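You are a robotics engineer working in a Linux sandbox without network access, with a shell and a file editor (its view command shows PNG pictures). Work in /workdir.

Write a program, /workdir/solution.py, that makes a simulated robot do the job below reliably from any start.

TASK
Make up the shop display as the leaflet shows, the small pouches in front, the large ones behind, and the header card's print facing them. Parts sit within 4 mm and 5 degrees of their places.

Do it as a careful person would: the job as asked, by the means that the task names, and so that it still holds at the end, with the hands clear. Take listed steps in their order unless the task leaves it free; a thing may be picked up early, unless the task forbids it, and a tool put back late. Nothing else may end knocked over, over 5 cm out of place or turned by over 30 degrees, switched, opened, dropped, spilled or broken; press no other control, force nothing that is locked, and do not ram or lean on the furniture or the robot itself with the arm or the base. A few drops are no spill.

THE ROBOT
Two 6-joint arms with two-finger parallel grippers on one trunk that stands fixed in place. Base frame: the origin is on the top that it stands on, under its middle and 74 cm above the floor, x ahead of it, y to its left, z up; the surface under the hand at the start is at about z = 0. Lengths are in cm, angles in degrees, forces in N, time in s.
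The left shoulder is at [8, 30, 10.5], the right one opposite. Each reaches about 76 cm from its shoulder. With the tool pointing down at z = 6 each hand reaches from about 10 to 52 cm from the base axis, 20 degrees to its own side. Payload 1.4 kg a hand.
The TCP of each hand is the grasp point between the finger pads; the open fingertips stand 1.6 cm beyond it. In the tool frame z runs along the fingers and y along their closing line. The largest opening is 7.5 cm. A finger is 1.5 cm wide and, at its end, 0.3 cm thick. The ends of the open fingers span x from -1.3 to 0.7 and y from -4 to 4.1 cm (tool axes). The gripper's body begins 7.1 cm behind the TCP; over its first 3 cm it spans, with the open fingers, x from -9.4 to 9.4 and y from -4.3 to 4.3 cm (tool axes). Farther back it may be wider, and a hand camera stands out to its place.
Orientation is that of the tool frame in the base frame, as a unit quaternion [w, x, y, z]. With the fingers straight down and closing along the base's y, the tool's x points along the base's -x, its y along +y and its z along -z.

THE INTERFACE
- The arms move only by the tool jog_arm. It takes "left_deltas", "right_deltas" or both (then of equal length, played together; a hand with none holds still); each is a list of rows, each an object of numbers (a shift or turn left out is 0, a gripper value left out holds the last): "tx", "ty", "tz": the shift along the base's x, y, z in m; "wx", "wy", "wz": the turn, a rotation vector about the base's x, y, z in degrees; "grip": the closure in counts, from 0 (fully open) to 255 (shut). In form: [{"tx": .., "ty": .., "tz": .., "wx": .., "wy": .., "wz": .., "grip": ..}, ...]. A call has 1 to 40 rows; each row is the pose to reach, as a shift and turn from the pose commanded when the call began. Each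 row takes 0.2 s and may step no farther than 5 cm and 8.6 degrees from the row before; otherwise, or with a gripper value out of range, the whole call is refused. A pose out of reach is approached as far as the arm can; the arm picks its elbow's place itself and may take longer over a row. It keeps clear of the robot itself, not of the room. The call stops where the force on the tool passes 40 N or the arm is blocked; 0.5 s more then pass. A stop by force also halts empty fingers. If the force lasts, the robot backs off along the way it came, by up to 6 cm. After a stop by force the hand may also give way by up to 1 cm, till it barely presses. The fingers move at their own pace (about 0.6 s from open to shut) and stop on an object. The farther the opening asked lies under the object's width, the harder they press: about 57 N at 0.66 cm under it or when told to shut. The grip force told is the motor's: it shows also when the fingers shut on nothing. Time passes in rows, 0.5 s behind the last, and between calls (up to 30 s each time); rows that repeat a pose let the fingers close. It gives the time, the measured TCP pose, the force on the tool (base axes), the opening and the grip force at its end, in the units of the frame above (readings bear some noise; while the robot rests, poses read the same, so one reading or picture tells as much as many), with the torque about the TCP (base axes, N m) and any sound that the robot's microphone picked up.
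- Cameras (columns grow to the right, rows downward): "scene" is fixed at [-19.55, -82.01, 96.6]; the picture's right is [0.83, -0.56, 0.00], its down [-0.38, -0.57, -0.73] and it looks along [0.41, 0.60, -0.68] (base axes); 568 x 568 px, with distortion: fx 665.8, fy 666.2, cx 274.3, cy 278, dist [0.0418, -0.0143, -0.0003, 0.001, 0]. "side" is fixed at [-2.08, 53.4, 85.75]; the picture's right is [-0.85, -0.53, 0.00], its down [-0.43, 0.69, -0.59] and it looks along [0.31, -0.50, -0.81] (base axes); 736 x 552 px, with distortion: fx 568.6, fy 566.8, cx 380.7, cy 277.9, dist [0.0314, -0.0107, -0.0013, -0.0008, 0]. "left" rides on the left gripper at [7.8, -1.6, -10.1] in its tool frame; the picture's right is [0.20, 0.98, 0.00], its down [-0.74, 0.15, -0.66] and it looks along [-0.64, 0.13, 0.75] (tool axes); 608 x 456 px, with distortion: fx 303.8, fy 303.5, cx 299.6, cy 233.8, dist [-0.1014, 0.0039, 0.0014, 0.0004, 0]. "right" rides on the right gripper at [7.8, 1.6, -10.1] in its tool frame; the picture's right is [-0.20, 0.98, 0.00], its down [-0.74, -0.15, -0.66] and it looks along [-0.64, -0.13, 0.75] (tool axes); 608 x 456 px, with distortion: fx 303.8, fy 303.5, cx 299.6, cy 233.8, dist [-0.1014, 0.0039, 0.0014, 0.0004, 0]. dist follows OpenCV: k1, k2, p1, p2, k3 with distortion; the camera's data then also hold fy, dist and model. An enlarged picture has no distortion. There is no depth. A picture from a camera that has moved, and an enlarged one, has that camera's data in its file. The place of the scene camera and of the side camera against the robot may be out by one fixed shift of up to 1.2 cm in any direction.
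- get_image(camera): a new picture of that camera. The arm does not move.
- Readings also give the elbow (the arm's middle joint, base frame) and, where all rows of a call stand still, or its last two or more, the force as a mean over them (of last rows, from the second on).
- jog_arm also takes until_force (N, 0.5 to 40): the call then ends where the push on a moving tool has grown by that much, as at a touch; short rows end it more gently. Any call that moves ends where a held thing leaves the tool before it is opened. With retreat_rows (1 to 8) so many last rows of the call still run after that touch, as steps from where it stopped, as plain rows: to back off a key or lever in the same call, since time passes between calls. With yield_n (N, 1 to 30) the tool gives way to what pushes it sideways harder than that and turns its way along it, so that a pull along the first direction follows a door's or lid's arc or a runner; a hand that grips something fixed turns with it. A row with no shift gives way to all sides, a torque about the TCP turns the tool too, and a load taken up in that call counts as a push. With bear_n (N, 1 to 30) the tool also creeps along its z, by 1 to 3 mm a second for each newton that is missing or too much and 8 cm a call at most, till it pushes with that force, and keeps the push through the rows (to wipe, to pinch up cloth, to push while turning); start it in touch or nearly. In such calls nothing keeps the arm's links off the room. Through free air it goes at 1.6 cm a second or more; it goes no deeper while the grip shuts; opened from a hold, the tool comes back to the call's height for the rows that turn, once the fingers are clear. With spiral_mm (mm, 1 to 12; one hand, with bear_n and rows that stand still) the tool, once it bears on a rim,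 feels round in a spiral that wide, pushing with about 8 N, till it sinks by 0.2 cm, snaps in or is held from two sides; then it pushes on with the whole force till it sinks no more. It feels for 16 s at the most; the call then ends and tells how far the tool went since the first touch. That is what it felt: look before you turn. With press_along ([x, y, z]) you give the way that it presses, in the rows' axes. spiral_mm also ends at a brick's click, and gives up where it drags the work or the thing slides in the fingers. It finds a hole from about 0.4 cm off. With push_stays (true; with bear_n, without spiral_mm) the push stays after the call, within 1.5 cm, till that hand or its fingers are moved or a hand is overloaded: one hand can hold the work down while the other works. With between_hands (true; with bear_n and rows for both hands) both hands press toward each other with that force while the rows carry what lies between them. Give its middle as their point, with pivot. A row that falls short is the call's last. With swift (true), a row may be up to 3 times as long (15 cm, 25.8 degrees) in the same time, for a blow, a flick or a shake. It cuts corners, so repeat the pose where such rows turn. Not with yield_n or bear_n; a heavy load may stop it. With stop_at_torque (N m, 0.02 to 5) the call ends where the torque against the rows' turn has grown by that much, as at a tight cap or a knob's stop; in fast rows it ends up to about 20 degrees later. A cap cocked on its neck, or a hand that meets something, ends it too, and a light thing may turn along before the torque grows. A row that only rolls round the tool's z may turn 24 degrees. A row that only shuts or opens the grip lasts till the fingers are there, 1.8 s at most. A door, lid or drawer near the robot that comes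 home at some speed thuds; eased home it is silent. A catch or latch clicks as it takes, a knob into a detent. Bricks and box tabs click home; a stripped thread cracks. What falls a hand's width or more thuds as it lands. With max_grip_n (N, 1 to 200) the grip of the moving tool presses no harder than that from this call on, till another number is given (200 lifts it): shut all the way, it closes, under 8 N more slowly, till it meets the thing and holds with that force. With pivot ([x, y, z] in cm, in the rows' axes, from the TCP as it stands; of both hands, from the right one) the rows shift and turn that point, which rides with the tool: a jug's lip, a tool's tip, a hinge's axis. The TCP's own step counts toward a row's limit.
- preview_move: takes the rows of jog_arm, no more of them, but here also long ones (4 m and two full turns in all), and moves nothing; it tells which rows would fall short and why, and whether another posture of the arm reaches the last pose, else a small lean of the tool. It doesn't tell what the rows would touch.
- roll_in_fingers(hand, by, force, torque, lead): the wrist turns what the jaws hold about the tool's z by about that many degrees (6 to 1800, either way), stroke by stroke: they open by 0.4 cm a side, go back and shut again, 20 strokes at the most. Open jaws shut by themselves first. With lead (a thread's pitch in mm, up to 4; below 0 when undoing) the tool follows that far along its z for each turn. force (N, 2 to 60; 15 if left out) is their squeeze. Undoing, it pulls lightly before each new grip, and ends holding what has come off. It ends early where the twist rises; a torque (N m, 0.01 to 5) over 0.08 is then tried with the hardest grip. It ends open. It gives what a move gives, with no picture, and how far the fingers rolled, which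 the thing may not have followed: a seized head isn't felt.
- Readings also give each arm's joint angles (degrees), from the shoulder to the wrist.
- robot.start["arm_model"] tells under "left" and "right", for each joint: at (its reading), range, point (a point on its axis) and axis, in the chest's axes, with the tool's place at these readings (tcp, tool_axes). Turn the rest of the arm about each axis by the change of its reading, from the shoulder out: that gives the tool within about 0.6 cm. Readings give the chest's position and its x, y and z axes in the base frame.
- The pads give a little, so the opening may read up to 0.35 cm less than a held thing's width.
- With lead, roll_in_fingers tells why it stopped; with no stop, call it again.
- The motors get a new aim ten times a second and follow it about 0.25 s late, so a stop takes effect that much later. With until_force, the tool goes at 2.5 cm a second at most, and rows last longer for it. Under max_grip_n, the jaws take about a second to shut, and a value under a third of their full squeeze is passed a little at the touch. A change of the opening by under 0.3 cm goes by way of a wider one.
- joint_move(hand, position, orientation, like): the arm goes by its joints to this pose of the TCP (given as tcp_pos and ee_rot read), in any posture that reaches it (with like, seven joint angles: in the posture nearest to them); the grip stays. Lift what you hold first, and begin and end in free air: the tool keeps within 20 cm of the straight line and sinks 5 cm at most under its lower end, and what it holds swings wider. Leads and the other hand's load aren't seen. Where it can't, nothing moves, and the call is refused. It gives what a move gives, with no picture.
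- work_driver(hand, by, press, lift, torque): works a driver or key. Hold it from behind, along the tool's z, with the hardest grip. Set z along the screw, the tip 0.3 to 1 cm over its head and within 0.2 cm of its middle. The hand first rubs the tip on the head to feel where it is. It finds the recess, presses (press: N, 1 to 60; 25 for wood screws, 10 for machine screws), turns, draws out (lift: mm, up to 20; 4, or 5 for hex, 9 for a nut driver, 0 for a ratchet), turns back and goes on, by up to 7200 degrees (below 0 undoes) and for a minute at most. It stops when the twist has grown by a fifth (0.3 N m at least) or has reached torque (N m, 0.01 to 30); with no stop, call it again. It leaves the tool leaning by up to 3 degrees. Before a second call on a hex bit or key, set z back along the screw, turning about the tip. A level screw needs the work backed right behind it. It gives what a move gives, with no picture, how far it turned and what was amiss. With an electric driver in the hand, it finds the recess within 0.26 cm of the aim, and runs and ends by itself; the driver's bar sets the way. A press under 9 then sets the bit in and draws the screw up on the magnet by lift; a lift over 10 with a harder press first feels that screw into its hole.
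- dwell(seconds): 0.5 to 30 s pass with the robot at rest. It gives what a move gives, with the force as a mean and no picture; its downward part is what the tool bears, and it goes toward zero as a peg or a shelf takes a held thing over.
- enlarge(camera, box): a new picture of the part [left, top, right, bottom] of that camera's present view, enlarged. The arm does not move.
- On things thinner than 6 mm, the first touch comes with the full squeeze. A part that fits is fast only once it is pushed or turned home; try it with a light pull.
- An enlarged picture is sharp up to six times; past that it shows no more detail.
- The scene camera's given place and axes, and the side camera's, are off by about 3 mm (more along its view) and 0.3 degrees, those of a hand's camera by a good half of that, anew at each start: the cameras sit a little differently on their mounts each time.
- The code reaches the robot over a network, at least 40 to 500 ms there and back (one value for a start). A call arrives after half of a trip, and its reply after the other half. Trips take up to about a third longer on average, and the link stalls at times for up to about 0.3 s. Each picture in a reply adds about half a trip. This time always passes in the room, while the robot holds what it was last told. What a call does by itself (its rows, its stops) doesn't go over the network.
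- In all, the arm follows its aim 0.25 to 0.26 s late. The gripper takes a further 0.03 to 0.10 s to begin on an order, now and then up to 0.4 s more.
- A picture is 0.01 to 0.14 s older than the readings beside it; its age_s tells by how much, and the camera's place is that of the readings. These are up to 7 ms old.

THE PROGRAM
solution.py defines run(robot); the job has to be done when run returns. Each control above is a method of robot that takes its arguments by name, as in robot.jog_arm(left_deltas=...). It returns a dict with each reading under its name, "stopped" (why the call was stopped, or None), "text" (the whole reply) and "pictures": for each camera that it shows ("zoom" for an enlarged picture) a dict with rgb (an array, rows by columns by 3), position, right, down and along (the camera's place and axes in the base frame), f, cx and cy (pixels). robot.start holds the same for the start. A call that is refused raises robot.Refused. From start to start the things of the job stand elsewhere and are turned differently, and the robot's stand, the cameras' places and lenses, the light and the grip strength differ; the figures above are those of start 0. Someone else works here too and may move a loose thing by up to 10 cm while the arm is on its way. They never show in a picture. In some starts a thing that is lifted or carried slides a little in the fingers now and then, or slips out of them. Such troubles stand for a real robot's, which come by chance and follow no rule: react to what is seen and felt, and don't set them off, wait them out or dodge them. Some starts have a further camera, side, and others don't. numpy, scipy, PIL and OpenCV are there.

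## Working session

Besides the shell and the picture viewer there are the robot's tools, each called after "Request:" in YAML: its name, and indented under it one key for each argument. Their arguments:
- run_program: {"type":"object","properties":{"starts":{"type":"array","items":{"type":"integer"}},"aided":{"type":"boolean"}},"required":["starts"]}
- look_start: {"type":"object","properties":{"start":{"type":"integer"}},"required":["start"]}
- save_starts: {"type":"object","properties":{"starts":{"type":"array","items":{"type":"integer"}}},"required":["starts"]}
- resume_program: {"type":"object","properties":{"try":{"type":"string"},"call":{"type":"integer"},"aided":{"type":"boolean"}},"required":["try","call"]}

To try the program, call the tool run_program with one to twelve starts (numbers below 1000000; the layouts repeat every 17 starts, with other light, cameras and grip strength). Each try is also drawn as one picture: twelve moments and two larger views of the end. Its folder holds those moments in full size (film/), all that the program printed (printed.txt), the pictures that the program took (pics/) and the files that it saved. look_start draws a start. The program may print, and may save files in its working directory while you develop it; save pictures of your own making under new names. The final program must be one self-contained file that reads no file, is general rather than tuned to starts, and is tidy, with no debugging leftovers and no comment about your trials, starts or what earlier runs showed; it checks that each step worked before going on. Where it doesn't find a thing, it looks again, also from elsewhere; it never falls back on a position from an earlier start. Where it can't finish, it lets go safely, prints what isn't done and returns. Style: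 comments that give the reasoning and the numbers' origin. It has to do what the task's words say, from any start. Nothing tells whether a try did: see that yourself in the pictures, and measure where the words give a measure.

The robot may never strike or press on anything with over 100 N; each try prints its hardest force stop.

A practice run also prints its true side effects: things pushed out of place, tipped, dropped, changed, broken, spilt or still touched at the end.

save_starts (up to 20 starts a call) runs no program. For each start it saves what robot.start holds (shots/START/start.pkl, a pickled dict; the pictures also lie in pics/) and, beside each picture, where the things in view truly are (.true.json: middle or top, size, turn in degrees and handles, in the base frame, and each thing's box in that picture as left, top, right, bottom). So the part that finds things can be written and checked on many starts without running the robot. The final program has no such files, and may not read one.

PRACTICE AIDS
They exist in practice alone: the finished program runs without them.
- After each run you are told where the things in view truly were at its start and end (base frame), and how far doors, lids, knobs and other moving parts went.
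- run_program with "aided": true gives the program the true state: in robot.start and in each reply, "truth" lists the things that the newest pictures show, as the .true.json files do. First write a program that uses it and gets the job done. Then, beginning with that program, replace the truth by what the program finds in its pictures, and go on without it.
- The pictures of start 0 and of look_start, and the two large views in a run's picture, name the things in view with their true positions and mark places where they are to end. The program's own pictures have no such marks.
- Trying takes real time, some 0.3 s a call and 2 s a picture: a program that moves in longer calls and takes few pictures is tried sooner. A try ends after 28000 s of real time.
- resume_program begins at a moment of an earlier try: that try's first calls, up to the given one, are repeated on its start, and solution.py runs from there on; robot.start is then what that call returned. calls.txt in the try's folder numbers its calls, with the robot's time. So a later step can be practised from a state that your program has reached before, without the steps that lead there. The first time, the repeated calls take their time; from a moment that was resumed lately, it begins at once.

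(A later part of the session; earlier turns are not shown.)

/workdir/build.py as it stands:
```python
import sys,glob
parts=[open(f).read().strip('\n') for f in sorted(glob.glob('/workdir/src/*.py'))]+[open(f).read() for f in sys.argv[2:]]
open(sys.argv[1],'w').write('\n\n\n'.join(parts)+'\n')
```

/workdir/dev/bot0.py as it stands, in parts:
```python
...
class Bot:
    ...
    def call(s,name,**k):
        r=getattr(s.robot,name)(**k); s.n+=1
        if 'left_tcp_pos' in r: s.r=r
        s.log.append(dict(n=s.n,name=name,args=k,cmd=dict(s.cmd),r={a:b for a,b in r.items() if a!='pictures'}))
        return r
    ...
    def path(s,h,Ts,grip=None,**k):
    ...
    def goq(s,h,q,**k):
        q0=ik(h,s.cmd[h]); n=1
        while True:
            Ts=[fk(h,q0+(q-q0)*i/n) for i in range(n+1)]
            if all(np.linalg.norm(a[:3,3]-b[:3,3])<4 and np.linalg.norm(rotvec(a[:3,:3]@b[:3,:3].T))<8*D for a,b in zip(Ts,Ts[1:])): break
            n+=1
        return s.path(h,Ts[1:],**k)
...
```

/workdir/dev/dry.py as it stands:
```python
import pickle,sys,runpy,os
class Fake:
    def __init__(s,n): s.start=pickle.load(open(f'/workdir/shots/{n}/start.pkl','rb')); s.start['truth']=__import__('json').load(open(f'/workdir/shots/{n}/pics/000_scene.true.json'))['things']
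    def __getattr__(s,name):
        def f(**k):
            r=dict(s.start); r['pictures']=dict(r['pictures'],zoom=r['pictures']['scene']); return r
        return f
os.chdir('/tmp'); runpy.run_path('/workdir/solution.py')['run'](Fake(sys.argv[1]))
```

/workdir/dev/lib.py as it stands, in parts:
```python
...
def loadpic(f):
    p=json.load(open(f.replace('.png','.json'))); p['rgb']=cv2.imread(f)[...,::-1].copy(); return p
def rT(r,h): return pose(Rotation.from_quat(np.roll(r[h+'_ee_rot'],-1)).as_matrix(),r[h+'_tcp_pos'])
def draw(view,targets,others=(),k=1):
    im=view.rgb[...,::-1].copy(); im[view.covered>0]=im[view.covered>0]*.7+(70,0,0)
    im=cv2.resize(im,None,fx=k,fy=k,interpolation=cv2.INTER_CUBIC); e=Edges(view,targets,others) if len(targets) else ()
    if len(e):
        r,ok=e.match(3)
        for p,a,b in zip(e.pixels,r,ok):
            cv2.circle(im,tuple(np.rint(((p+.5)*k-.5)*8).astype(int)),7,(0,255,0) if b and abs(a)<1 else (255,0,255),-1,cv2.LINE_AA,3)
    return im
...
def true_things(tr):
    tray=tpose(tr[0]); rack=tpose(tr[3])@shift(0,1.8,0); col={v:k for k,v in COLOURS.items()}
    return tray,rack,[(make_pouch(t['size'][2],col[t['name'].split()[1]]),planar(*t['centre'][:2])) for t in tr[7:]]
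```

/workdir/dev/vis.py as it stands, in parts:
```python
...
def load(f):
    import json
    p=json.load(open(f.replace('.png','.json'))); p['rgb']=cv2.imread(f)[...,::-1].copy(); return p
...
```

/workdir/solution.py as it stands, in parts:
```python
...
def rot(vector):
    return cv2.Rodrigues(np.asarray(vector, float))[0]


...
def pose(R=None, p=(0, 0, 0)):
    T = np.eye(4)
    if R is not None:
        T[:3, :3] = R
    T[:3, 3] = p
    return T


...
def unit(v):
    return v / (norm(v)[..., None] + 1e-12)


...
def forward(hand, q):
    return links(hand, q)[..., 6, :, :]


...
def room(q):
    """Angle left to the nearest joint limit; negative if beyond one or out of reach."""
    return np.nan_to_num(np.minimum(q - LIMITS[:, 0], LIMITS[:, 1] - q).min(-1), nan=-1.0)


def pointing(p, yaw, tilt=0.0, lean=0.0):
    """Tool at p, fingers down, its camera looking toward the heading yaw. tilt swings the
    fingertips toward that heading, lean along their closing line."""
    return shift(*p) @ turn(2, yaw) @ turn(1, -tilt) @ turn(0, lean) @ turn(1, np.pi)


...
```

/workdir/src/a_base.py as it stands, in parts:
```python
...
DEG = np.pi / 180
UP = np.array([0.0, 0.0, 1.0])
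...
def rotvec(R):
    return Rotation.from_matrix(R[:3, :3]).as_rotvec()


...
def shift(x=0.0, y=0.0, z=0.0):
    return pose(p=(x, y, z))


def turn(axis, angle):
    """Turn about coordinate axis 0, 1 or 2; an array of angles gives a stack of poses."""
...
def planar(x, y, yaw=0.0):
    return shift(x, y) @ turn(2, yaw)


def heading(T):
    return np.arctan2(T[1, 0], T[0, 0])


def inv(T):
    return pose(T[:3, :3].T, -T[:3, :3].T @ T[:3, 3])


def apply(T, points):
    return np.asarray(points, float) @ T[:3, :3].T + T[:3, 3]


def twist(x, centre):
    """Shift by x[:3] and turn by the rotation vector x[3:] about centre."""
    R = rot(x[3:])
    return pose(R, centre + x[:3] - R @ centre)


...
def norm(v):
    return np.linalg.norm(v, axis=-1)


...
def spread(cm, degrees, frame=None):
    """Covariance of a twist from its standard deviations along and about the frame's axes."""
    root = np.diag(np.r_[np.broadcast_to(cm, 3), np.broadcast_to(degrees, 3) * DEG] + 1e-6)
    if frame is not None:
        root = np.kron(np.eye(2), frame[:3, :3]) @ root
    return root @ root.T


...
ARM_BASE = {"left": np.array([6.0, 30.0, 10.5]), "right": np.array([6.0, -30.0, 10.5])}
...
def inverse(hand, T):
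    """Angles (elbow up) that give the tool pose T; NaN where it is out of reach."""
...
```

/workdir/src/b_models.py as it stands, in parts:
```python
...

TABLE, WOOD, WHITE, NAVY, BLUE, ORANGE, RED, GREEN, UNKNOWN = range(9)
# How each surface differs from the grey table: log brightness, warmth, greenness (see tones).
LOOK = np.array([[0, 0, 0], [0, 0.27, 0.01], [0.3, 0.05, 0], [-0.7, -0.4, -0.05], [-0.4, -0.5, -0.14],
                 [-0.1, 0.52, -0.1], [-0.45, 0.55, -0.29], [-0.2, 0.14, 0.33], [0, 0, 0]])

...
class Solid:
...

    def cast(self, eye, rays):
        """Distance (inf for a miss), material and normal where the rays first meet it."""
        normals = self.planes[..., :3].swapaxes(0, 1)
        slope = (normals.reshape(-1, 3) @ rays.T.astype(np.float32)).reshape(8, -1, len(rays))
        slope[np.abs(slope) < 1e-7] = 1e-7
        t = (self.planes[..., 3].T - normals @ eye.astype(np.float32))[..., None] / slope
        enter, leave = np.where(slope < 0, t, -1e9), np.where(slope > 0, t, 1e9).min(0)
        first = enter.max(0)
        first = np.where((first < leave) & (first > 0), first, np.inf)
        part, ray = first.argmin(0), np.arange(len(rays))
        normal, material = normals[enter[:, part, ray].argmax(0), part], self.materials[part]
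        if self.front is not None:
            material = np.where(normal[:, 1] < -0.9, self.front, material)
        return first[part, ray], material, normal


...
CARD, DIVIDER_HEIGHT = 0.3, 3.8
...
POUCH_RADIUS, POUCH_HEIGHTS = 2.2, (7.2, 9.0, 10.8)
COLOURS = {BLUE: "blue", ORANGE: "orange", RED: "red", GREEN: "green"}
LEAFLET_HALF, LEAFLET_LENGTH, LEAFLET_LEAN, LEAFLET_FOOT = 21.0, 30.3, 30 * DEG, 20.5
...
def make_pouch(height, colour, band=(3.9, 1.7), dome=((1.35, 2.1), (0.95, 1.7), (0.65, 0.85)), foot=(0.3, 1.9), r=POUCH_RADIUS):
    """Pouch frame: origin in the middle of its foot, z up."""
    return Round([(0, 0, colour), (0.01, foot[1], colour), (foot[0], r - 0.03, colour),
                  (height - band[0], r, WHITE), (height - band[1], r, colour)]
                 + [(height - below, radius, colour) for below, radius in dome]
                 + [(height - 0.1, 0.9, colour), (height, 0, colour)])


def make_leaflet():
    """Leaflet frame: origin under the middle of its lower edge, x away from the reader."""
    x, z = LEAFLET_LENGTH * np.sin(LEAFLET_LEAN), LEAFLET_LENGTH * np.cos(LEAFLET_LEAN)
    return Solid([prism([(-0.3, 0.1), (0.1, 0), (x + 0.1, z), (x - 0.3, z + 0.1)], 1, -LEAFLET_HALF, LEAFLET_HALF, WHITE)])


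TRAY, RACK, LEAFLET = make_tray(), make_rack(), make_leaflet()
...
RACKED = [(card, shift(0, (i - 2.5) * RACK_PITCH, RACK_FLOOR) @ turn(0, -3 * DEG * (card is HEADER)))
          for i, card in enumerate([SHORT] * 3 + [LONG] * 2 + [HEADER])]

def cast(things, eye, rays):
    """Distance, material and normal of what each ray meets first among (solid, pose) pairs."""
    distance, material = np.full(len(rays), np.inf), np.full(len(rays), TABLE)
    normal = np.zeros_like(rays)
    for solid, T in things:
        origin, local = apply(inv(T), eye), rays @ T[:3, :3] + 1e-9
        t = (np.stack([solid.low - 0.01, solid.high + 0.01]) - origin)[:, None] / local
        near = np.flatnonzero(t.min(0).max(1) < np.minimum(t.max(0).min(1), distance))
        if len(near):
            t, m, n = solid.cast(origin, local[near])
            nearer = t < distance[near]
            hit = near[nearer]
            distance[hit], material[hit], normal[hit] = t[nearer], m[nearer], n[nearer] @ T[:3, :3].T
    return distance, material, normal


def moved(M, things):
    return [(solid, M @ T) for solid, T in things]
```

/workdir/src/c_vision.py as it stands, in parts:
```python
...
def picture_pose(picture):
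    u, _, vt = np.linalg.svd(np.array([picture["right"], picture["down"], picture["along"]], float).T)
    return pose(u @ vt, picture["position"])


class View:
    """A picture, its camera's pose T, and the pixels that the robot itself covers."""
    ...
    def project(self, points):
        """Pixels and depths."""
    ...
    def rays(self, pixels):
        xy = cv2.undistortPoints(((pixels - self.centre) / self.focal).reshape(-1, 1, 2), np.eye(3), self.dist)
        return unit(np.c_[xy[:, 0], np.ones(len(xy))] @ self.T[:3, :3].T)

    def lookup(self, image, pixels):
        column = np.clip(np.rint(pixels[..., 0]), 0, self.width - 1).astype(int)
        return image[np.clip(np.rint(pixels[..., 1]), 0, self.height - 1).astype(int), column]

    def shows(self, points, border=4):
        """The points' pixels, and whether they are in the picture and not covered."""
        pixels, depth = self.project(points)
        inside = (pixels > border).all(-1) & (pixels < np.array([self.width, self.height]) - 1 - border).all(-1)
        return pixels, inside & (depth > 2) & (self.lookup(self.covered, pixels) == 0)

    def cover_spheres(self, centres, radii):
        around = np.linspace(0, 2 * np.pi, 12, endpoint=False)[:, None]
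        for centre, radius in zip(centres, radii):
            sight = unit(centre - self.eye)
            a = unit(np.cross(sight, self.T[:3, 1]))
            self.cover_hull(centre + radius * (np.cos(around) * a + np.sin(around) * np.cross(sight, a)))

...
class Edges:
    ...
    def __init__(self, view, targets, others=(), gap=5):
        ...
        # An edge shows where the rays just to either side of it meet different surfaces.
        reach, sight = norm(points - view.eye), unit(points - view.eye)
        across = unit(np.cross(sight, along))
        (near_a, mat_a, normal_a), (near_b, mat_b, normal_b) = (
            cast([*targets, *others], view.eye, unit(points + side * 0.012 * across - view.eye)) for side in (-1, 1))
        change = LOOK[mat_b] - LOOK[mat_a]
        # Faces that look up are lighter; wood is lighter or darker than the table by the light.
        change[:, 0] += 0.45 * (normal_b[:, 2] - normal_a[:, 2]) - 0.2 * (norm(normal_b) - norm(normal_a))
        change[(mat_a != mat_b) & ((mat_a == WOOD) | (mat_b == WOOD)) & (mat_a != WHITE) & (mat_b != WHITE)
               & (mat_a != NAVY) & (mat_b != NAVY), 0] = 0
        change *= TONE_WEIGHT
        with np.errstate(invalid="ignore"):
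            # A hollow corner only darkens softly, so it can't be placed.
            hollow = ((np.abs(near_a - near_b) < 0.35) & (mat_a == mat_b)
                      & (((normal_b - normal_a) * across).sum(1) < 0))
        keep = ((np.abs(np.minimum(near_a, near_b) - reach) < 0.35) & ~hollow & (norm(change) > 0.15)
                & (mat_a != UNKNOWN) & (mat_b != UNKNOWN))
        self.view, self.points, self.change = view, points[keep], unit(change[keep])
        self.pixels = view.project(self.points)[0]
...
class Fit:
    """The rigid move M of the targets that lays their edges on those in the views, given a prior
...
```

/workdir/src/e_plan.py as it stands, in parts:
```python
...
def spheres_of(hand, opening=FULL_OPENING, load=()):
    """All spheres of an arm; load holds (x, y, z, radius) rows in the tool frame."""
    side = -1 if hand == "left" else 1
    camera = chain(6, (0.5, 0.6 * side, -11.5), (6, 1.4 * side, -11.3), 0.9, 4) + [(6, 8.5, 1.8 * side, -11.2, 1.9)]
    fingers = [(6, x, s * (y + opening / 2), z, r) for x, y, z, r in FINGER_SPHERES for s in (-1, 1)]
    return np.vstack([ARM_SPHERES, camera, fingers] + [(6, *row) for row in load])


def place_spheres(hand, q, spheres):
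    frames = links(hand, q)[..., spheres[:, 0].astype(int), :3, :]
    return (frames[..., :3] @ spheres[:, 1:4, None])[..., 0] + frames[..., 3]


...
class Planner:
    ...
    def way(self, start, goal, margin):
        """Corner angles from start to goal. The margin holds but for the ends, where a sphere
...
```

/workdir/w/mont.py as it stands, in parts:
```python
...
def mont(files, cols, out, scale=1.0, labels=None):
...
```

```bash
cd /workdir; python - <<'E'
import re
s=open('src/b_models.py').read()
s=s.replace('''TABLE, WOOD, WHITE, NAVY, BLUE, ORANGE, RED, GREEN, UNKNOWN = range(9)''','''TABLE, WOOD, WHITE, NAVY, BLUE, ORANGE, RED, GREEN, UNKNOWN, PAPER, BARE = range(11)''')
s=s.replace('''[-0.2, 0.14, 0.33], [0, 0, 0]])''','''[-0.2, 0.14, 0.33], [0, 0, 0], [0.4, 0.03, 0]])''')
s=s.replace('''1, -LEAFLET_HALF, LEAFLET_HALF, WHITE)])''','''1, -LEAFLET_HALF, LEAFLET_HALF, PAPER)])''')
s=s.replace('''    def cast(self, eye, rays):
        """Distance (inf''','''    def skin(self, step):
        """Rows of point, normal times area and material, spread over its bounding box."""
        rows = []
        for axis, side in itertools.product(range(3), (-1, 1)):
            count = np.maximum(np.rint((self.high - self.low) / step), 1)
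            count[axis] = 1
            size = (self.high - self.low) / count
            material = self.front if self.front is not None and (axis, side) == (1, -1) else self.materials[0]
            if np.delete(size, axis).min() > 2 * CARD:
                for index in np.ndindex(*count.astype(int)):
                    point = self.low + (np.add(index, 0.5) + side * np.eye(3)[axis] / 2) * size
                    rows.append([*point, *(side * np.eye(3)[axis] * size.prod() / size[axis]), material])
        return np.array(rows)

    def cast(self, eye, rays):
        """Distance (inf''')
s=s.replace('''    def cast(self, eye, rays):
        k, r =''','''    def skin(self, step):
        rows = []
        for z0, z1, r0, r1, material in zip(self.z, self.z[1:], self.r, self.r[1:], self.materials):
            rings = max(round(np.hypot(z1 - z0, r1 - r0) / step), 1)
            for u in (np.arange(rings) + 0.5) / rings:
                z, r = z0 + u * (z1 - z0), r0 + u * (r1 - r0)
                count = max(round(2 * np.pi * r / step), 2)
                for angle in (np.arange(count) + len(rows) * 0.618) * 2 * np.pi / count:
                    out = np.array([np.cos(angle), np.sin(angle), 0])
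                    normal = ((z1 - z0) * out + (r0 - r1) * UP) * 2 * np.pi * r / count / rings
                    rows.append([*(r * out + z * UP), *normal, material])
        return np.array(rows)

    def cast(self, eye, rays):
        k, r =''')
s=s.replace('''def cast(things''','''# The mast between the arms, as rods (end, end, radius).
MAST = [((0, 0, 0), (0, 0, 6), 5.5), ((1, 0, 9), (-15, 0, 54), 2.4), ((-15.5, 0, 55), (-17.5, 0, 62), 3.3)]


def cast(things''')
open('src/b_models.py','w').write(s)
s=open('src/c_vision.py').read()
s=s.replace('''        change[(mat_a != mat_b) & ((mat_a == WOOD) | (mat_b == WOOD)) & (mat_a != WHITE) & (mat_b != WHITE)
               & (mat_a != NAVY) & (mat_b != NAVY), 0] = 0
''','''        change[(mat_a != mat_b) & (np.minimum(mat_a, mat_b) <= WOOD)
               & ~np.isin(np.maximum(mat_a, mat_b), (WHITE, NAVY, PAPER)), 0] = 0
''')
open('src/c_vision.py','w').write(s)
E
cat > src/d_find.py <<'E'
# --------------------------------------------------------- searching the whole table top

def likelihoods():
    """Log chance of each colour class in a picture (columns) for each true material (rows)."""
    table = np.full((BARE + 1, UNKNOWN + 1), 0.015)
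    for material, chances in {
            TABLE: {TABLE: 0.7, WHITE: 0.17, WOOD: 0.04}, BARE: {TABLE: 0.85, WHITE: 0.02, WOOD: 0.04},
            WOOD: {WOOD: 0.8, TABLE: 0.06, WHITE: 0.03}, WHITE: {WHITE: 0.4, TABLE: 0.5, WOOD: 0.06},
            PAPER: {WHITE: 0.7, TABLE: 0.15, WOOD: 0.06}, NAVY: {NAVY: 0.5, BLUE: 0.3, TABLE: 0.08, WHITE: 0.06},
            **{c: {c: 0.85, TABLE: 0.04, WHITE: 0.02, WOOD: 0.02} for c in COLOURS}}.items():
        table[material, list(chances)] = list(chances.values())
    table[BLUE, NAVY], table[:, UNKNOWN] = 0.1, 1
    return np.log(table).astype(np.float32)


LIKELIHOOD = likelihoods()
TABLE_TOP = np.array([(x, y, 0.0) for x in range(4, 62, 2) for y in range(-50, 62, 2)])


def colour_classes(view):
    """Each pixel's material by its hue, after the grey table has given the white balance."""
    pixels, shown = view.shows(TABLE_TOP)
    samples = view.lookup(view.smooth, pixels[shown]) if shown.sum() > 40 else view.smooth[::8, ::8].reshape(-1, 3)
    saturation = 1 - samples.min(1) / (samples.max(1) + 1)
    samples = samples[saturation <= max(min(np.percentile(saturation, 60), 0.22), np.percentile(saturation, 10))]
    grey = np.median(samples[samples.sum(1) >= np.percentile(samples.sum(1), 20)], 0)
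    hue, saturation, value = cv2.split(cv2.cvtColor(view.smooth / grey.astype(np.float32), cv2.COLOR_RGB2HSV))
    hue = (hue + 30) % 360 - 30
    seen = np.where(value > 1.2, WHITE, TABLE).astype(np.uint8)
    for material, low, high, least in ((WOOD, 20, 48, 0.26), (ORANGE, 7, 23, 0.55), (RED, -15, 7, 0.45),
                                       (GREEN, 70, 130, 0.4), (NAVY, 210, 250, 0.27), (BLUE, 215, 250, 0.62)):
        seen[(hue > low) & (hue <= high) & (saturation > least) & (value > 0.12)] = material
    seen[view.covered > 0] = UNKNOWN
    seen[[0, -1]] = seen[:, [0, -1]] = UNKNOWN
    return seen


def skin_of(things, step):
    rows = [(solid.skin(step), T) for solid, T in things]
    return np.vstack([np.c_[apply(T, skin[:, :3]), skin[:, 3:6] @ T[:3, :3].T, skin[:, 6]] for skin, T in rows])


def grid(x, y, step):
    return np.array([(a, b, 0.0) for a in np.arange(x[0], x[1] + 1e-6, step) for b in np.arange(y[0], y[1] + 1e-6, step)])


def around(p, half, step):
    return grid((p[0] - half, p[0] + half), (p[1] - half, p[1] + half), step)


class Survey:
    """Tells how much better the pictures' colours are explained with a thing at some place than
    without it: the gain in log chance, summed over its visible surface in square cm."""

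    CELL = 3

    def __init__(self, views):
        self.views, self.seen = views, [colour_classes(view) for view in views]
        self.rays = [view.rays((np.mgrid[:view.height // self.CELL + 1, :view.width // self.CELL + 1]
                                .reshape(2, -1).T[:, ::-1] + 0.5) * self.CELL - 0.5) for view in views]

    def layer(self, things):
        """Distance and material of the things on a coarse raster of each picture."""
        return [cast(things, view.eye, rays)[:2] for view, rays in zip(self.views, self.rays)]

    @staticmethod
    def merge(layers):
        merged = []
        for stack in zip(*layers):
            distance, material = (np.array(part) for part in zip(*stack))
            merged.append((distance.min(0), np.take_along_axis(material, distance.argmin(0)[None], 0)[0]))
        return merged

    def probe(self, skin, places):
        """For a skin shifted to each of the places: what every picture shows at its points."""
        probes = []
        for view, seen in zip(self.views, self.seen):
            points = (places[:, None] + skin[:, :3]).astype(np.float32)
            to_eye = view.eye.astype(np.float32) - points
            distance = np.sqrt(np.einsum("ijk,ijk->ij", to_eye, to_eye))
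            area = np.einsum("ijk,jk->ij", to_eye, skin[:, 3:6].astype(np.float32)) / distance
            place, point = np.nonzero(area > 0)
            pixels, depth = view.project(points[place, point])
            column, row = np.clip(pixels + 0.5, 0, (view.width - 1, view.height - 1)).astype(np.int32).T
            shown = (depth > 3) & (seen[row, column] != UNKNOWN)
            place, point, column, row = place[shown], point[shown], column[shown], row[shown]
            probes.append((place.astype(np.int32), point.astype(np.int16), seen[row, column],
                           row // self.CELL * (view.width // self.CELL + 1) + column // self.CELL,
                           distance[place, point], area[place, point]))
        return probes, len(places)

    def gains(self, probe, materials, backdrop):
        probes, count = probe
        total, materials = np.zeros(count), materials.astype(int)
        for (place, point, seen, cell, distance, area), (far, behind) in zip(probes, backdrop):
            gain = LIKELIHOOD[materials[point], seen] - LIKELIHOOD[behind[cell], seen]
            total += np.bincount(place, gain * area * (distance < far[cell] + 0.3), count)
        return total

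    def best_poses(self, skin, places, turns, backdrop, count, step):
        """The best few distinct (gain, pose) among the places and turns, each refined."""
        def scores(T, spots):
            turned = np.c_[apply(T, skin[:, :3]), skin[:, 3:6] @ T[:3, :3].T]
            return self.gains(self.probe(turned, spots), skin[:, 6], backdrop)

        table, found = np.array([scores(T, places) for T in turns]), []
        for _ in range(count):
            k, i = np.unravel_index(table.argmax(), table.shape)
            alike = [norm(rotvec(T @ inv(turns[k]))) < 25 * DEG for T in turns]
            table[np.ix_(alike, norm(places - places[i]) < 2.6 * step)] = -np.inf
            T, place = turns[k], places[i]
            for scale in (1, 0.4):
                spots = around(place, step * scale, step * scale / 2)
                options = [turn(2, angle * scale * DEG) @ T for angle in (-6, -3, 0, 3, 6)]
                local = np.array([scores(option, spots) for option in options])
                k, i = np.unravel_index(local.argmax(), local.shape)
                T, place = options[k], spots[i]
            found.append((local.max(), shift(*place) @ T))
        return sorted(found, key=lambda entry: -entry[0])


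def yaws(low, high, step):
    return turn(2, np.arange(low, high, step) * DEG)


def flatten(T):
    return planar(T[0, 3], T[1, 3], heading(T))


def best_fitting(views, poses, things, others, covariance):
    """Of several rough poses of the things, the one whose edges fit best, with the count and
    share of fitting edge points. Each picture is fitted alone, as each camera errs its own way."""
    results = []
    for T in poses:
        fits = [Fit([view], moved(T, things), others, T[:3, 3], covariance) for view in views]
        best = max(fits, key=lambda fit: 2 * fit.count - fit.expected)
        # With the camera's error, the thing seems above or below the table: follow the line of sight.
        seen, eye = best.M @ T, views[fits.index(best)].eye
        seen[:3, 3] -= (seen[:3, 3] - eye) * seen[2, 3] / (seen[2, 3] - eye[2])
        results.append((sum(max(2.5 * fit.count - fit.expected, 0) for fit in fits), flatten(seen), best))
    return max(results, key=lambda result: result[0])[1:]


def find_tray(survey, backdrop, places, others, covariance):
    """The tray's outline doesn't tell front from back; the edges of the header's slot do."""
    rough = survey.best_poses(skin_of([(TRAY, np.eye(4))], 3), places, yaws(0, 180, 12), backdrop, 3, 2)
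    poses = [T @ turn(2, flip) for gain, T in rough if gain >= 0.6 * rough[0][0] for flip in (0, np.pi)]
    return best_fitting(survey.views, poses or [rough[0][1]], [(TRAY, np.eye(4))], others, covariance)


def find_rack(survey, backdrop, places, cards, others, covariance):
    things = [(RACK, np.eye(4))] + cards
    rough = survey.best_poses(skin_of(things, 4), places, yaws(0, 360, 12), backdrop, 3, 2)
    return best_fitting(survey.views, [T for _, T in rough], things, others, covariance)


def find_leaflet(survey, backdrop, places):
    """The wall is as white as the board, so bare table is asked for along its foot and sides."""
    lean = turn(1, LEAFLET_LEAN)
    rows = [[*apply(lean, (0, y, z)), *apply(lean, (-9, 0, 0)), PAPER]
            for y in np.arange(-19.5, 20, 3) for z in np.arange(1.5, 30, 3)]
    rows += [[x, y, 0, 0, 0, 9, BARE] for x in (-1, -3) for y in np.arange(-22.5, 23, 3)]
    rows += [[*apply(lean, (0, y, z)), *apply(lean, (-9, 0, 0)), BARE] for y in (-22, 22) for z in (1, 3, 5, 7)]
    return survey.best_poses(np.array(rows), places, yaws(-24, 25, 12), backdrop, 1, 2)[0]


def find_pouches(survey, backdrop, places, solids):
    """Gain and place of each standing pouch. They hide one another, so each in turn is put at its
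    best place among the others, and pouches of one colour are tried in each other's places."""
    skins = [solid.skin(1.3) for solid in solids]
    probes = {}
    for solid, skin in zip(solids, skins):
        if solid.high[2] not in probes:
            probes[solid.high[2]] = survey.probe(skin, places)
    spot, layers, gain = {}, {}, {}

    def best(i, leave_out, near=None):
        rest = [j for j in spot if j not in leave_out]
        behind = survey.merge([backdrop] + [layers[j] for j in rest])

        def pick(spots, probe):
            gains = survey.gains(probe, skins[i][:, 6], behind)
            for j in rest:
                gains[norm(spots - spot[j]) < 2 * POUCH_RADIUS - 0.6] = -np.inf
            return gains.max(), spots[gains.argmax()]

        if near is None:
            near = pick(places, probes[solids[i].high[2]])[1]
        spots = around(near, 1.8, 0.3)
        return pick(spots, survey.probe(skins[i], spots))

    def put(i, found):
        gain[i], spot[i] = found
        layers[i] = survey.layer([(solids[i], shift(*spot[i]))])

    order = sorted(range(len(solids)), key=lambda i: -solids[i].high[2])
    for _ in range(4):
        before = dict(spot)
        for i in order:
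            put(i, best(i, [i]))
        for i, j in itertools.combinations(order, 2):
            if solids[i].materials[0] == solids[j].materials[0]:
                kept, swapped = ([best(i, [i, j], spot[a]), best(j, [i, j], spot[b])] for a, b in ((i, j), (j, i)))
                if swapped[0][0] + swapped[1][0] > kept[0][0] + kept[1][0]:
                    put(i, swapped[0])
                    put(j, swapped[1])
        if before and all(norm(before[i] - spot[i]) < 0.7 for i in order):
            break
    return [(gain[i], spot[i]) for i in range(len(solids))]
E
cat > dev/f1.py <<'E'
exec(open('/workdir/dev/lib.py').read())
PAL=np.array([(90,90,90),(80,160,200),(230,230,230),(100,40,20),(255,60,0),(0,120,255),(0,0,220),(0,200,0),(0,0,0)],np.uint8)
def cover(v,r):
    for h in ARM_BASE:
        S=spheres_of(h); v.cover_spheres(place_spheres(h,inverse(h,rT(r,h)),S),S[:,4]+.8)
    for a,b,rad in MAST+[(ARM_BASE[h]*(1,1,0),ARM_BASE[h]+(1,0,6),4.5) for h in ARM_BASE]:
        v.cover_spheres(np.linspace(a,b,20),[rad]*20)
mode=sys.argv[1]; ims=[]
for s in map(int,sys.argv[3:]):
    st=pickle.load(open(f'shots/{s}/start.pkl','rb')); tr=json.load(open(f'shots/{s}/pics/000_scene.true.json'))['things']; cams=sys.argv[2].split(',')
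    if mode=='start': r=st; views=[View(st['pictures'][c]) for c in cams]
    else:
        r=[e['r'] for e in pickle.load(open(f'runs/009_start{s}/log.pkl','rb')) if 'r' in e and 'left_tcp_pos' in e['r']][-1]
        views=[View(loadpic(sorted(glob.glob(f'runs/009_start{s}/pics/*{c}.png'))[-1])) for c in cams]
    for v in views: cover(v,r)
    tray,rack,pouches=true_things(tr); t=time.time(); sv=Survey(views); cov=spread((1.2,1.2,1),(.5,.5,3))
    err=lambda A,B:(np.round([*(B-A)[:2,3],heading(inv(A)@B)/DEG],1))
    T,f=find_tray(sv,sv.layer([]),grid((14,52),(-20,40),2),[],cov); line=f'{s} tray {err(tray,T)} {f.count} {f.share:.2f} {time.time()-t:.0f}s'
    for v in views:
        g=Fit([v],[(TRAY,T)],[],T[:3,3],spread(1,.4))
        if g.share>.5: v.T=inv(g.M)@v.T
    sv=Survey(views); known=[(TRAY,T)]
    R,f=find_rack(sv,sv.layer(known),grid((12,68),(14,64),2),RACKED,known,cov); line+=f' rack {err(rack,R)} {f.count} {f.share:.2f} {time.time()-t:.0f}s'
    known+=moved(R,[(RACK,np.eye(4))]+RACKED)
    g,L=find_leaflet(sv,sv.layer(known),grid((38,66),(-16,50),2)); line+=f' leaf {err(np.eye(4),L)} {g:.0f}'
    known.append((LEAFLET,L)); solids=[make_pouch(h,c) for h in POUCH_HEIGHTS for c in COLOURS]
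    P=find_pouches(sv,sv.layer(known),grid((0,64),(-48,24),1.2),solids)
    print(line,f'{time.time()-t:.0f}s\n    ',[round(float(norm(p[:2]-q[1][:2,3]-(T-tray)[:2,3])),1) for (g,p),q in zip(P,pouches)],[int(g) for g,p in P])
    ims.append(draw(views[0],known+[(a,shift(*p)) for a,(g,p) in zip(solids,P)])); ims.append(PAL[sv.seen[0]])
mont(ims,6,'w/'+('a' if mode=='park' else 'b')+'.png',.58)
E
(python dev/f1.py park scene 0 1 2 4 7 8 10 12 13 15 > w/o1.txt 2>&1 &  python dev/f1.py start scene,side 0 1 2 3 5 6 7 9 11 14 16 > w/o2.txt 2>&1; wait); cat w/o1.txt w/o2.txt
```

```text
0 tray [-0.3  0.  -0.5] 101 0.61 1s rack [-0.4 -0.1  1.1] 270 0.77 2s leaf [52.4  6.6  4.2] 973 4s
     [0.2, 0.2, 7.9, 0.3, 0.2, 0.3, 0.1, 0.1, 0.3] [78, 79, 0, 79, 92, 98, 100, 93, 117, 126, 105, 118]
1 tray [0.3 0.6 0.2] 254 0.78 1s rack [ 0.5  0.5 -0.4] 558 0.85 2s leaf [ 66.6   7.6 -10.2] 811 4s
     [0.1, 0.2, 0.1, 0.3, 0.4, 0.5, 0.5, 0.1, 0.3] [66, 75, 69, 74, 84, 85, 92, 91, 107, 113, 107, 103]
2 tray [-0.8  0.7 -1.7] 76 0.58 1s rack [-0.4  0.8  0.3] 215 0.64 2s leaf [68.4 15.  19.2] 949 6s
     [28.0, 0.2, 36.4, 18.8, 0.1, 0.6, 0.2, 0.5, 49.1] [14, 72, 1, 25, 103, 24, 70, 21, 0, 85, 0, 42]
4 tray [ 0.2  0.2 -0.5] 255 0.85 1s rack [ 0.3 -0.1 -0.4] 223 0.71 2s leaf [45.6 30.4  4.2] 555 5s
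     [0.1, 0.1, 0.1, 0.2, 0.2, 0.1, 0.2, 0.2, 0.2] [63, 70, 74, 69, 69, 78, 70, 70, 87, 91, 97, 100]
7 tray [ 0.3  0.2 -0.6] 102 0.64 1s rack [   3.9    2.  -125.3] 17 0.22 2s leaf [ 67.8 -10.   20.4] 875 4s
     [0.3, 0.2, 0.3, 0.5, 0.1, 0.3, 0.3, 0.1, 0.3] [79, 76, 55, 28, 90, 105, 92, 63, 124, 121, 118, 122]
8 tray [ 0.4 -0.1 -1. ] 102 0.57 1s rack [ 0.  -0.2  1.5] 183 0.56 2s leaf [ 63.6   5.6 -24. ] 1102 4s
     [0.6, 0.6, 0.6, 0.7, 0.4, 0.5, 0.9, 0.4, 0.5] [61, 79, 60, 70, 25, 85, 84, 90, 103, 53, 119, 89]
10 tray [ 0.7 -0.  -0.2] 91 0.87 1s rack [1.2 0.1 1. ] 193 0.58 2s leaf [66.  16.2 13.8] 852 5s
     [48.4, 0.4, 43.6, 43.1, 0.6, 38.7, 0.5, 21.4, 0.8] [0, 73, 1, 0, 99, 3, 91, 1, 49, 96, 0, 127]
12 tray [ -4.2  22.8 -53.2] 61 0.21 1s rack [ 0.3  1.1 -0.3] 397 0.85 2s leaf [ 66.   -4.6 -31.2] 798 4s
     [21.4, 21.3, 44.5, 21.7, 21.3, 21.6, 22.6, 21.4, 21.3] [72, 76, 47, 76, 91, 53, 36, 40, 90, 73, 56, 52]
13 tray [   0.1   -0.4 -179.4] 229 0.73 1s rack [-0.2 -0.5  0.5] 528 0.88 3s leaf [ 64.2  17.8 -20.4] 939 5s
     [0.4, 0.2, 57.0, 0.3, 0.3, 33.0, 0.3, 0.1, 0.3] [74, 78, 0, 73, 90, 10, 94, 88, 111, 104, 120, 115]
15 tray [-1.6 -0.  -0.1] 202 0.68 1s rack [-1.7 -0.3  0.1] 197 0.65 3s leaf [68.8 14.4 22.2] 1296 6s
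     [0.1, 30.9, 0.0, 0.2, 42.0, 0.4, 30.9, 0.2, 0.2] [74, 19, 80, 79, 0, 103, 5, 80, 55, 45, 104, 0]
0 tray [ 0.5  0.5 -0.2] 131 0.92 2s rack [0.5 0.3 0.5] 358 0.84 4s leaf [ 68. -12. -15.] 1713 8s
     [0.2, 0.2, 0.3, 0.2, 0.1, 0.1, 0.1, 0.2, 0.1] [136, 157, 111, 74, 185, 167, 119, 125, 182, 235, 140, 173]
1 tray [ 3.3 23.  -0.6] 138 0.45 2s rack [ 0.5  0.4 -0.5] 452 0.86 4s leaf [62.6 10.   4.8] 1005 8s
     [23.7, 23.3, 22.5, 22.6, 23.4, 23.6, 22.4, 23.2, 22.3] [100, 93, 79, 86, 127, 142, 131, 138, 140, 154, 128, 122]
2 tray [-0.5  0.5  0.1] 156 0.59 1s rack [-0.5  0.7  0.5] 248 0.66 4s leaf [68.4 24.8 28.2] 1354 11s
     [0.1, 0.1, 0.2, 0.0, 0.0, 0.2, 0.1, 0.1, 9.2] [109, 38, 156, 103, 196, 164, 118, 59, 1, 180, 85, 3]
3 tray [ 0.3 -0.4  0.6] 306 0.83 2s rack [  0.5   2.2 -90.9] 53 0.26 4s leaf [51.4 11.4  1.2] 1956 7s
     [0.3, 0.1, 0.3, 0.0, 0.2, 0.2, 0.5, 0.1, 0.1] [62, 135, 122, 143, 80, 164, 75, 174, 159, 201, 205, 134]
5 tray [ -1.    0.3 179.8] 220 0.68 1s rack [-1.3  0.2  0.5] 562 0.82 4s leaf [ 61.2   9.2 -12.6] 1648 8s
     [0.4, 0.3, 0.2, 0.3, 0.4, 0.2, 0.3, 0.3, 0.2] [142, 143, 122, 137, 172, 162, 74, 137, 215, 187, 120, 211]
6 tray [  0.3  -0.2 179.3] 194 0.68 2s rack [ 0.2 -0.2 -0.8] 195 0.89 4s leaf [ 68.4   5.8 -26.4] 1665 8s
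     [0.4, 0.3, 0.3, 0.2, 0.7, 0.2, 0.6, 0.1, 0.5] [85, 142, 133, 145, 107, 165, 85, 173, 196, 190, 227, 148]
7 tray [ 0.4  0.  -0.4] 107 0.67 2s rack [  -0.   -1. -130.] 15 0.18 4s leaf [ 66. -10.   9.] 1577 7s
     [0.1, 0.0, 0.5, 0.0, 0.2, 0.1, 0.1, 0.3, 0.5] [154, 141, 81, 53, 184, 219, 196, 104, 263, 170, 242, 246]
9 tray [ 0.7  1.1 -0.1] 168 0.91 1s rack [0.5 1.  0.5] 327 0.82 4s leaf [ 66.  -3. -30.] 1201 8s
     [0.4, 0.3, 0.1, 0.2, 0.5, 0.0, 0.5, 0.3, 0.2] [143, 148, 145, 149, 175, 182, 37, 184, 179, 235, 225, 206]
11 tray [  -0.7    0.  -179.8] 120 0.65 2s rack [-0.9 -0.5 -0.1] 355 0.84 5s leaf [68.   0.   1.8] 2067 9s
     [0.4, 0.3, 0.2, 0.2, 0.5, 0.3, 0.4, 0.3, 0.3] [72, 150, 72, 145, 157, 136, 169, 116, 194, 135, 120, 131]
14 tray [-0.5 -0.4 -0.2] 121 0.94 2s rack [-0.6 -0.5  0. ] 416 0.87 5s leaf [49. 26.  0.] 1108 10s
     [0.2, 0.0, 0.1, 0.1, 0.2, 0.2, 0.1, 0.2, 0.4] [119, 132, 54, 124, 140, 113, 140, 123, 146, 179, 137, 133]
16 tray [-0.5  0.4 -0.2] 282 0.85 3s rack [-0.6  0.3 -0.3] 340 0.83 7s leaf [51.6 19.4  0.6] 1501 12s
     [0.3, 0.2, 0.1, 0.1, 0.2, 0.1, 0.2, 0.2, 0.1] [115, 121, 126, 134, 90, 165, 96, 169, 171, 159, 189, 175]
```

View /workdir/w/a.png

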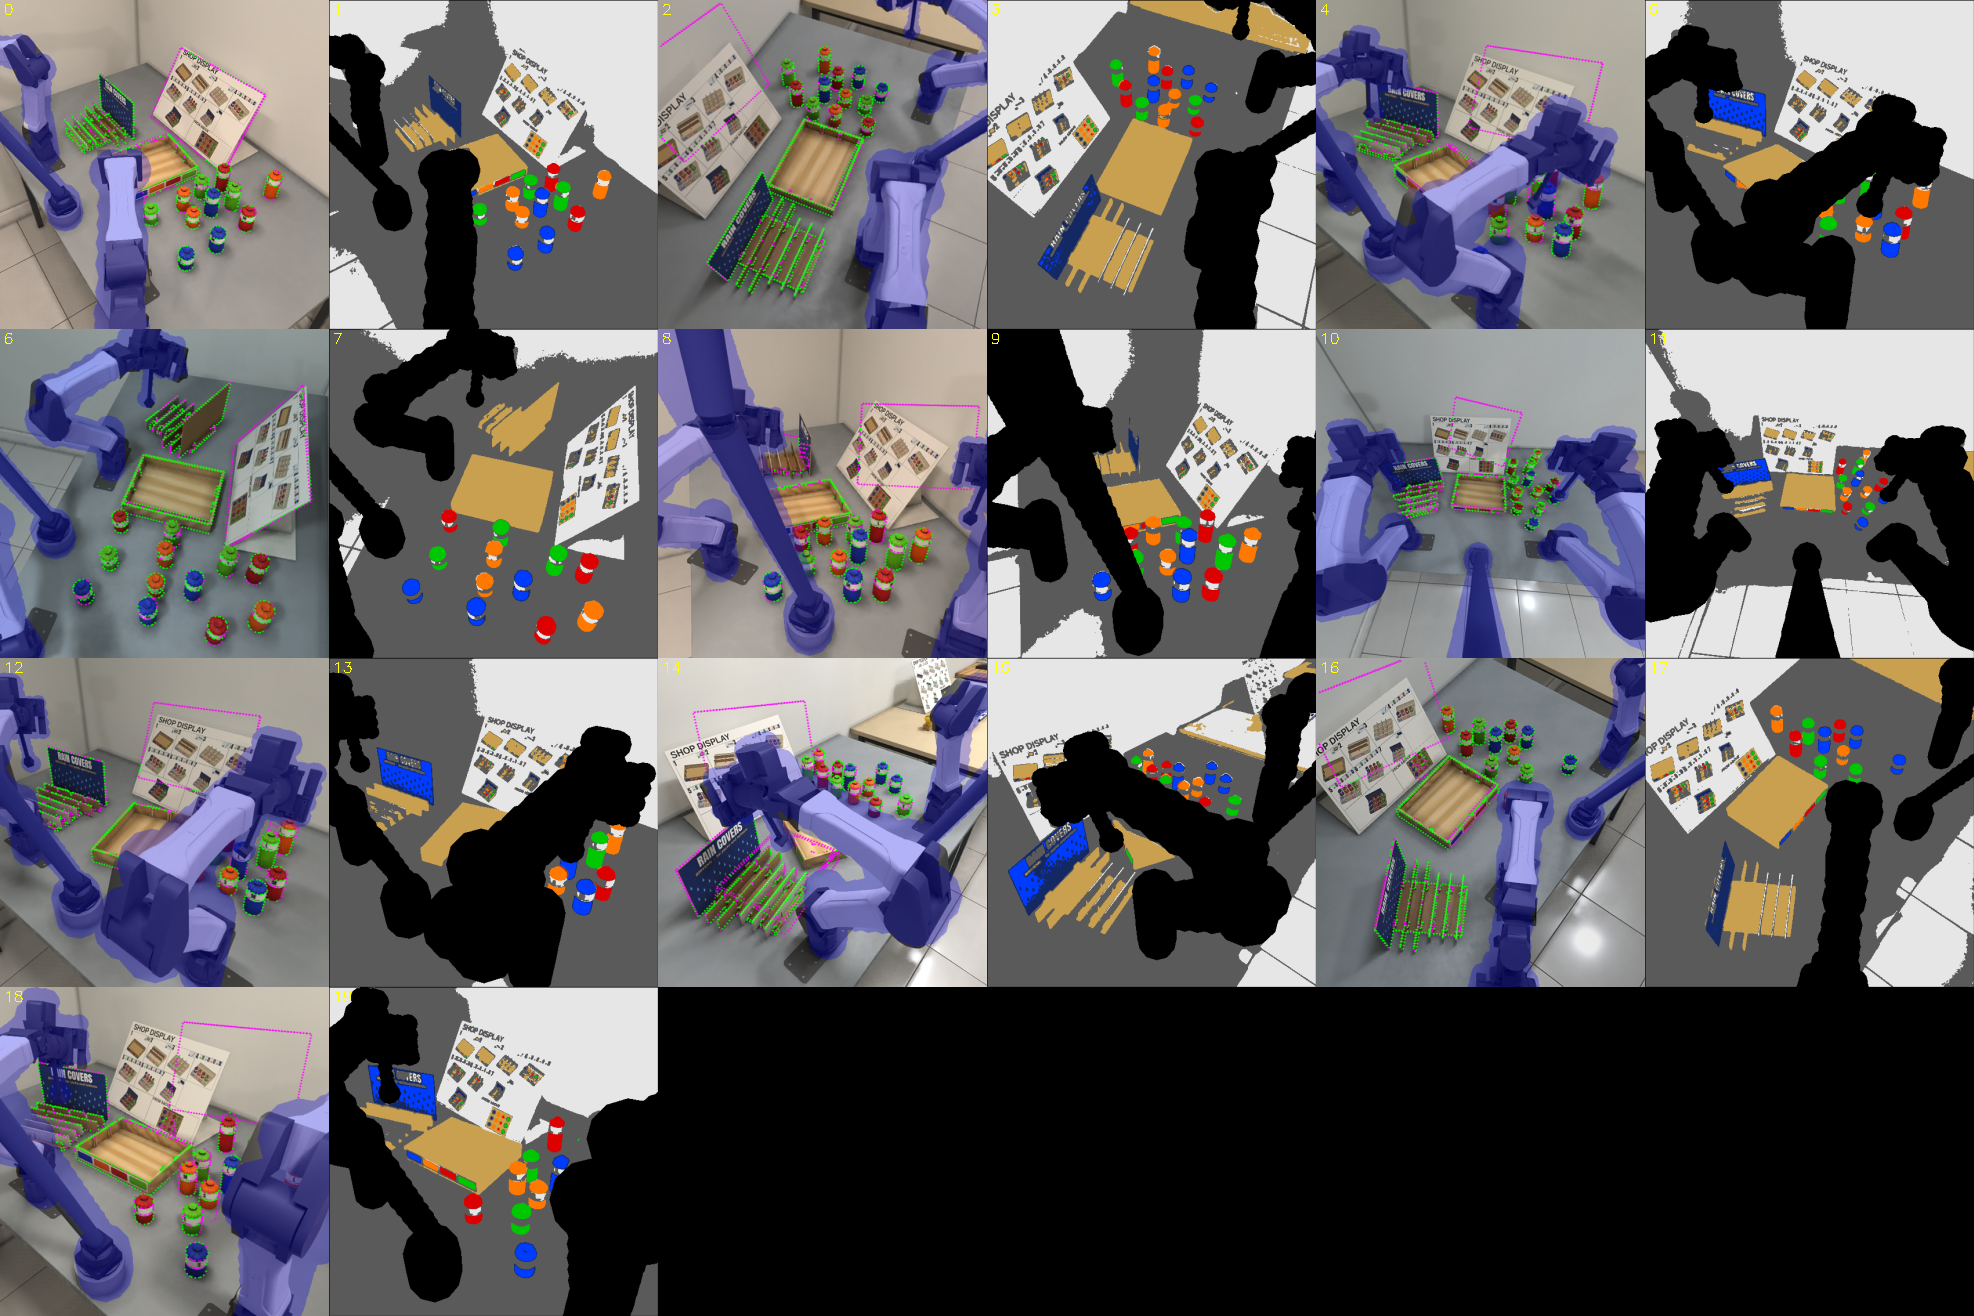

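```bash
cd /workdir; cat > dev/l1.py <<'E'
exec(open('/workdir/dev/lib.py').read())
for s in (0,4,8):
    log=pickle.load(open(f'runs/010_start{s}/log.pkl','rb')); st=pickle.load(open(f'shots/{s}/start.pkl','rb'))
    for h in ARM_BASE:
        X=[]
        for i,e in enumerate(log):
            if 'pic' in e and e['args']['camera']==h:
                mount=inv(rT(st,h))@picture_pose(st['pictures'][h]); q=inverse(h,picture_pose(e['pic'])@inv(mount)); c=inverse(h,e['cmd'][h]); q1=inverse(h,rT(log[i-1]['r'],h))
                rows=log[i-1]['args'][h+'_deltas']; C0=log[i-2]['cmd'][h]
                if len(rows)<2: continue
                r=rows[-2]; P=twist(np.r_[r['tx']*100,r['ty']*100,r['tz']*100,np.array([r['wx'],r['wy'],r['wz']])*DEG],C0[:3,3])@C0
                X.append((c-q,c-inverse(h,P),c-q1,q))
        X=np.array(X)/DEG; print(s,h)
        for j in range(6):
            A=np.c_[np.ones(len(X)),np.sign(X[:,1,j])]; k=np.linalg.lstsq(A,X[:,0,j],rcond=None)[0]; k1=np.linalg.lstsq(A,X[:,2,j],rcond=None)[0]
            print('  j',j,k,(X[:,0,j]-A@k).std().round(2),'at end',k1,(X[:,2,j]-A@k1).std().round(2))
def V(s,c): return View(loadpic(sorted(glob.glob(f'runs/009_start{s}/pics/*{c}.png'))[-1]))
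def z0(v,px):
    d=v.rays(np.array([px],float))[0]; return (v.eye-d*v.eye[2]/d[2])[:2]
print(z0(V(0,'scene'),np.array((355,153))/1.4),z0(V(0,'side'),np.array((515,62))/1.4),z0(V(0,'side'),np.array((930,210))/1.4),z0(V(4,'scene'),np.array((790,165))/1.4),z0(V(4,'scene'),np.array((315,108))/1.4),z0(V(7,'scene'),np.array((233,122))/.75),z0(V(8,'scene'),np.array((500,282))/1.4))
E
python dev/l1.py
```

```text
0 left
  j 0 [0.06 0.16] 0.23 at end [0.052 0.118] 0.18
  j 1 [-0.033  0.221] 0.23 at end [0.022 0.181] 0.21
  j 2 [0.096 0.338] 0.27 at end [-0.049  0.337] 0.24
  j 3 [-0.044  0.247] 0.23 at end [-0.039  0.241] 0.24
  j 4 [0.079 0.198] 0.16 at end [0.005 0.175] 0.15
  j 5 [0.007 0.148] 0.22 at end [0.02  0.178] 0.23
0 right
  j 0 [-0.062  0.241] 0.24 at end [-0.036  0.103] 0.24
  j 1 [-0.109  0.239] 0.22 at end [0.088 0.225] 0.22
  j 2 [0.037 0.254] 0.25 at end [-0.156  0.307] 0.22
  j 3 [0.047 0.333] 0.24 at end [-0.009  0.378] 0.27
  j 4 [0.054 0.267] 0.25 at end [0.006 0.205] 0.24
  j 5 [-0.071  0.09 ] 0.26 at end [-0.105  0.149] 0.31
4 left
  j 0 [-0.009  0.26 ] 0.47 at end [0.059 0.183] 0.48
  j 1 [-0.03   0.108] 0.25 at end [0.028 0.138] 0.24
  j 2 [0.05  0.181] 0.18 at end [-0.001  0.206] 0.2
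  j 3 [0.019 0.183] 0.24 at end [-0.068  0.19 ] 0.26
  j 4 [0.005 0.192] 0.33 at end [-0.057  0.157] 0.34
  j 5 [-0.026  0.062] 0.49 at end [-0.053  0.077] 0.51
4 right
  j 0 [-0.003  0.09 ] 0.12 at end [0.057 0.11 ] 0.12
  j 1 [-0.202  0.286] 0.31 at end [-0.067  0.306] 0.38
  j 2 [0.159 0.194] 0.47 at end [-0.096  0.292] 0.55
  j 3 [0.028 0.227] 0.34 at end [0.111 0.217] 0.38
  j 4 [-0.004  0.228] 0.18 at end [0.004 0.231] 0.18
  j 5 [-0.048  0.202] 0.15 at end [-0.067  0.18 ] 0.13
8 left
  j 0 [0.047 0.107] 0.18 at end [0.07  0.118] 0.18
  j 1 [-0.127  0.293] 0.33 at end [-0.13   0.287] 0.31
  j 2 [-0.017  0.266] 0.56 at end [-0.135  0.265] 0.52
  j 3 [0.018 0.256] 0.41 at end [0.097 0.247] 0.4
  j 4 [0.024 0.198] 0.14 at end [-0.095  0.206] 0.14
  j 5 [0.056 0.208] 0.21 at end [0.138 0.207] 0.23
8 right
  j 0 [0.119 0.203] 0.28 at end [0.068 0.182] 0.25
  j 1 [-0.039  0.3  ] 0.37 at end [0.023 0.286] 0.36
  j 2 [0.093 0.36 ] 0.59 at end [0.025 0.354] 0.57
  j 3 [-0.014  0.213] 0.45 at end [-0.031  0.216] 0.42
  j 4 [-0.007  0.309] 0.21 at end [-0.033  0.289] 0.22
  j 5 [0.09  0.142] 0.28 at end [0.09  0.159] 0.25
[73.718 65.896] [ 74.542 -63.591] [ -3.834 -63.011] [74.949 85.976] [-3.771 81.464] [112.758  38.789] [ 76.245 -29.023]
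```

```bash
cd /workdir; python - <<'E'
import pickle
st=pickle.load(open('shots/0/start.pkl','rb')); print(st['left_ee_rot'],st['left_joint angles'],st['left_tcp_pos'],st['pictures']['left']['position'],st['pictures']['left']['along'])
E
cat > exp/fine.py <<'E'
import sys,pickle
sys.path.insert(0,'/workdir/dev')
import bot0
def run(robot):
    b=bot0.Bot(robot); h='right'; out=[]
    T0=b.cmd[h]; d=unit((T0[:3,3]-ARM_BASE[h])*(1,1,0)); Ts=[]; a=0
    for dz in np.arange(1.5,26-T0[2,3],1.5):
        while True:
            T=pose(rot(np.cross(d,UP)*a*DEG)@T0[:3,:3],T0[:3,3]+[0,0,dz]+d*min(dz/5,1))
            if room(inverse(h,T))>2*DEG: break
            a+=.5
        Ts.append(T)
    b.path(h,Ts)
    read=lambda: inverse(h,bot0.rT(b.r,h))
    def go(qs): b.path(h,[forward(h,q) for q in qs]); return read()
    q0=inverse(h,pointing((35,-38,20),-.3,15*DEG)); b.goq(h,q0); rec={}
    # slow ramps, to see the stick-slip
    X=[]
    for u in list(np.arange(0,1.6,.1))+list(np.arange(1.6,-1,-.1)):
        X.append((u,*((go([q0+u*DEG])-q0)/DEG)))
    rec['ramp']=np.array(X); X=[]
    for k in range(6): b.call('dwell',seconds=1); X.append((read()-q0)/DEG)
    rec['dwell']=np.array(X)
    for mode in ('A','B','D1','D2'):
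        E=[]
        for trial in range(6):
            t=q0+np.random.default_rng(trial).normal(size=6)*2*DEG; c=inverse(h,b.cmd[h]); q=go(np.linspace(c,t,5)[1:]); c=t.copy(); e=[q-t]
            if mode[0]=='D':
                amp=np.linspace(.9,.1,12)*(-1)**np.arange(12); q=go([t+a*DEG for a in np.repeat(amp,int(mode[1]))]+[t]); e.append(q-t)
            while len(e)<6:
                err=t-q
                if mode=='A': c=c+err
                else: c=np.where(np.abs(err)>.06*DEG,np.where(np.sign(err)==np.sign(c-q),c+err,t+np.sign(err)*.25*DEG),c)
                q=go([c,c]); e.append(q-t)
            E.append(np.array(e)/DEG)
        rec[mode]=np.array(E)
    pickle.dump(rec,open('rec.pkl','wb'))
E
python build.py solution.py exp/fine.py; python dev/dry.py 0
```

```text
[-0.025, 0.0, 1.0, -0.001] [0.4, 26.4, 0.0, 75.9, 80.6, 89.9, 0.4] [39.35, 29.73, 11.03] [32.08 28.15 21.64] [ 0.6034  0.1317 -0.7865]
```

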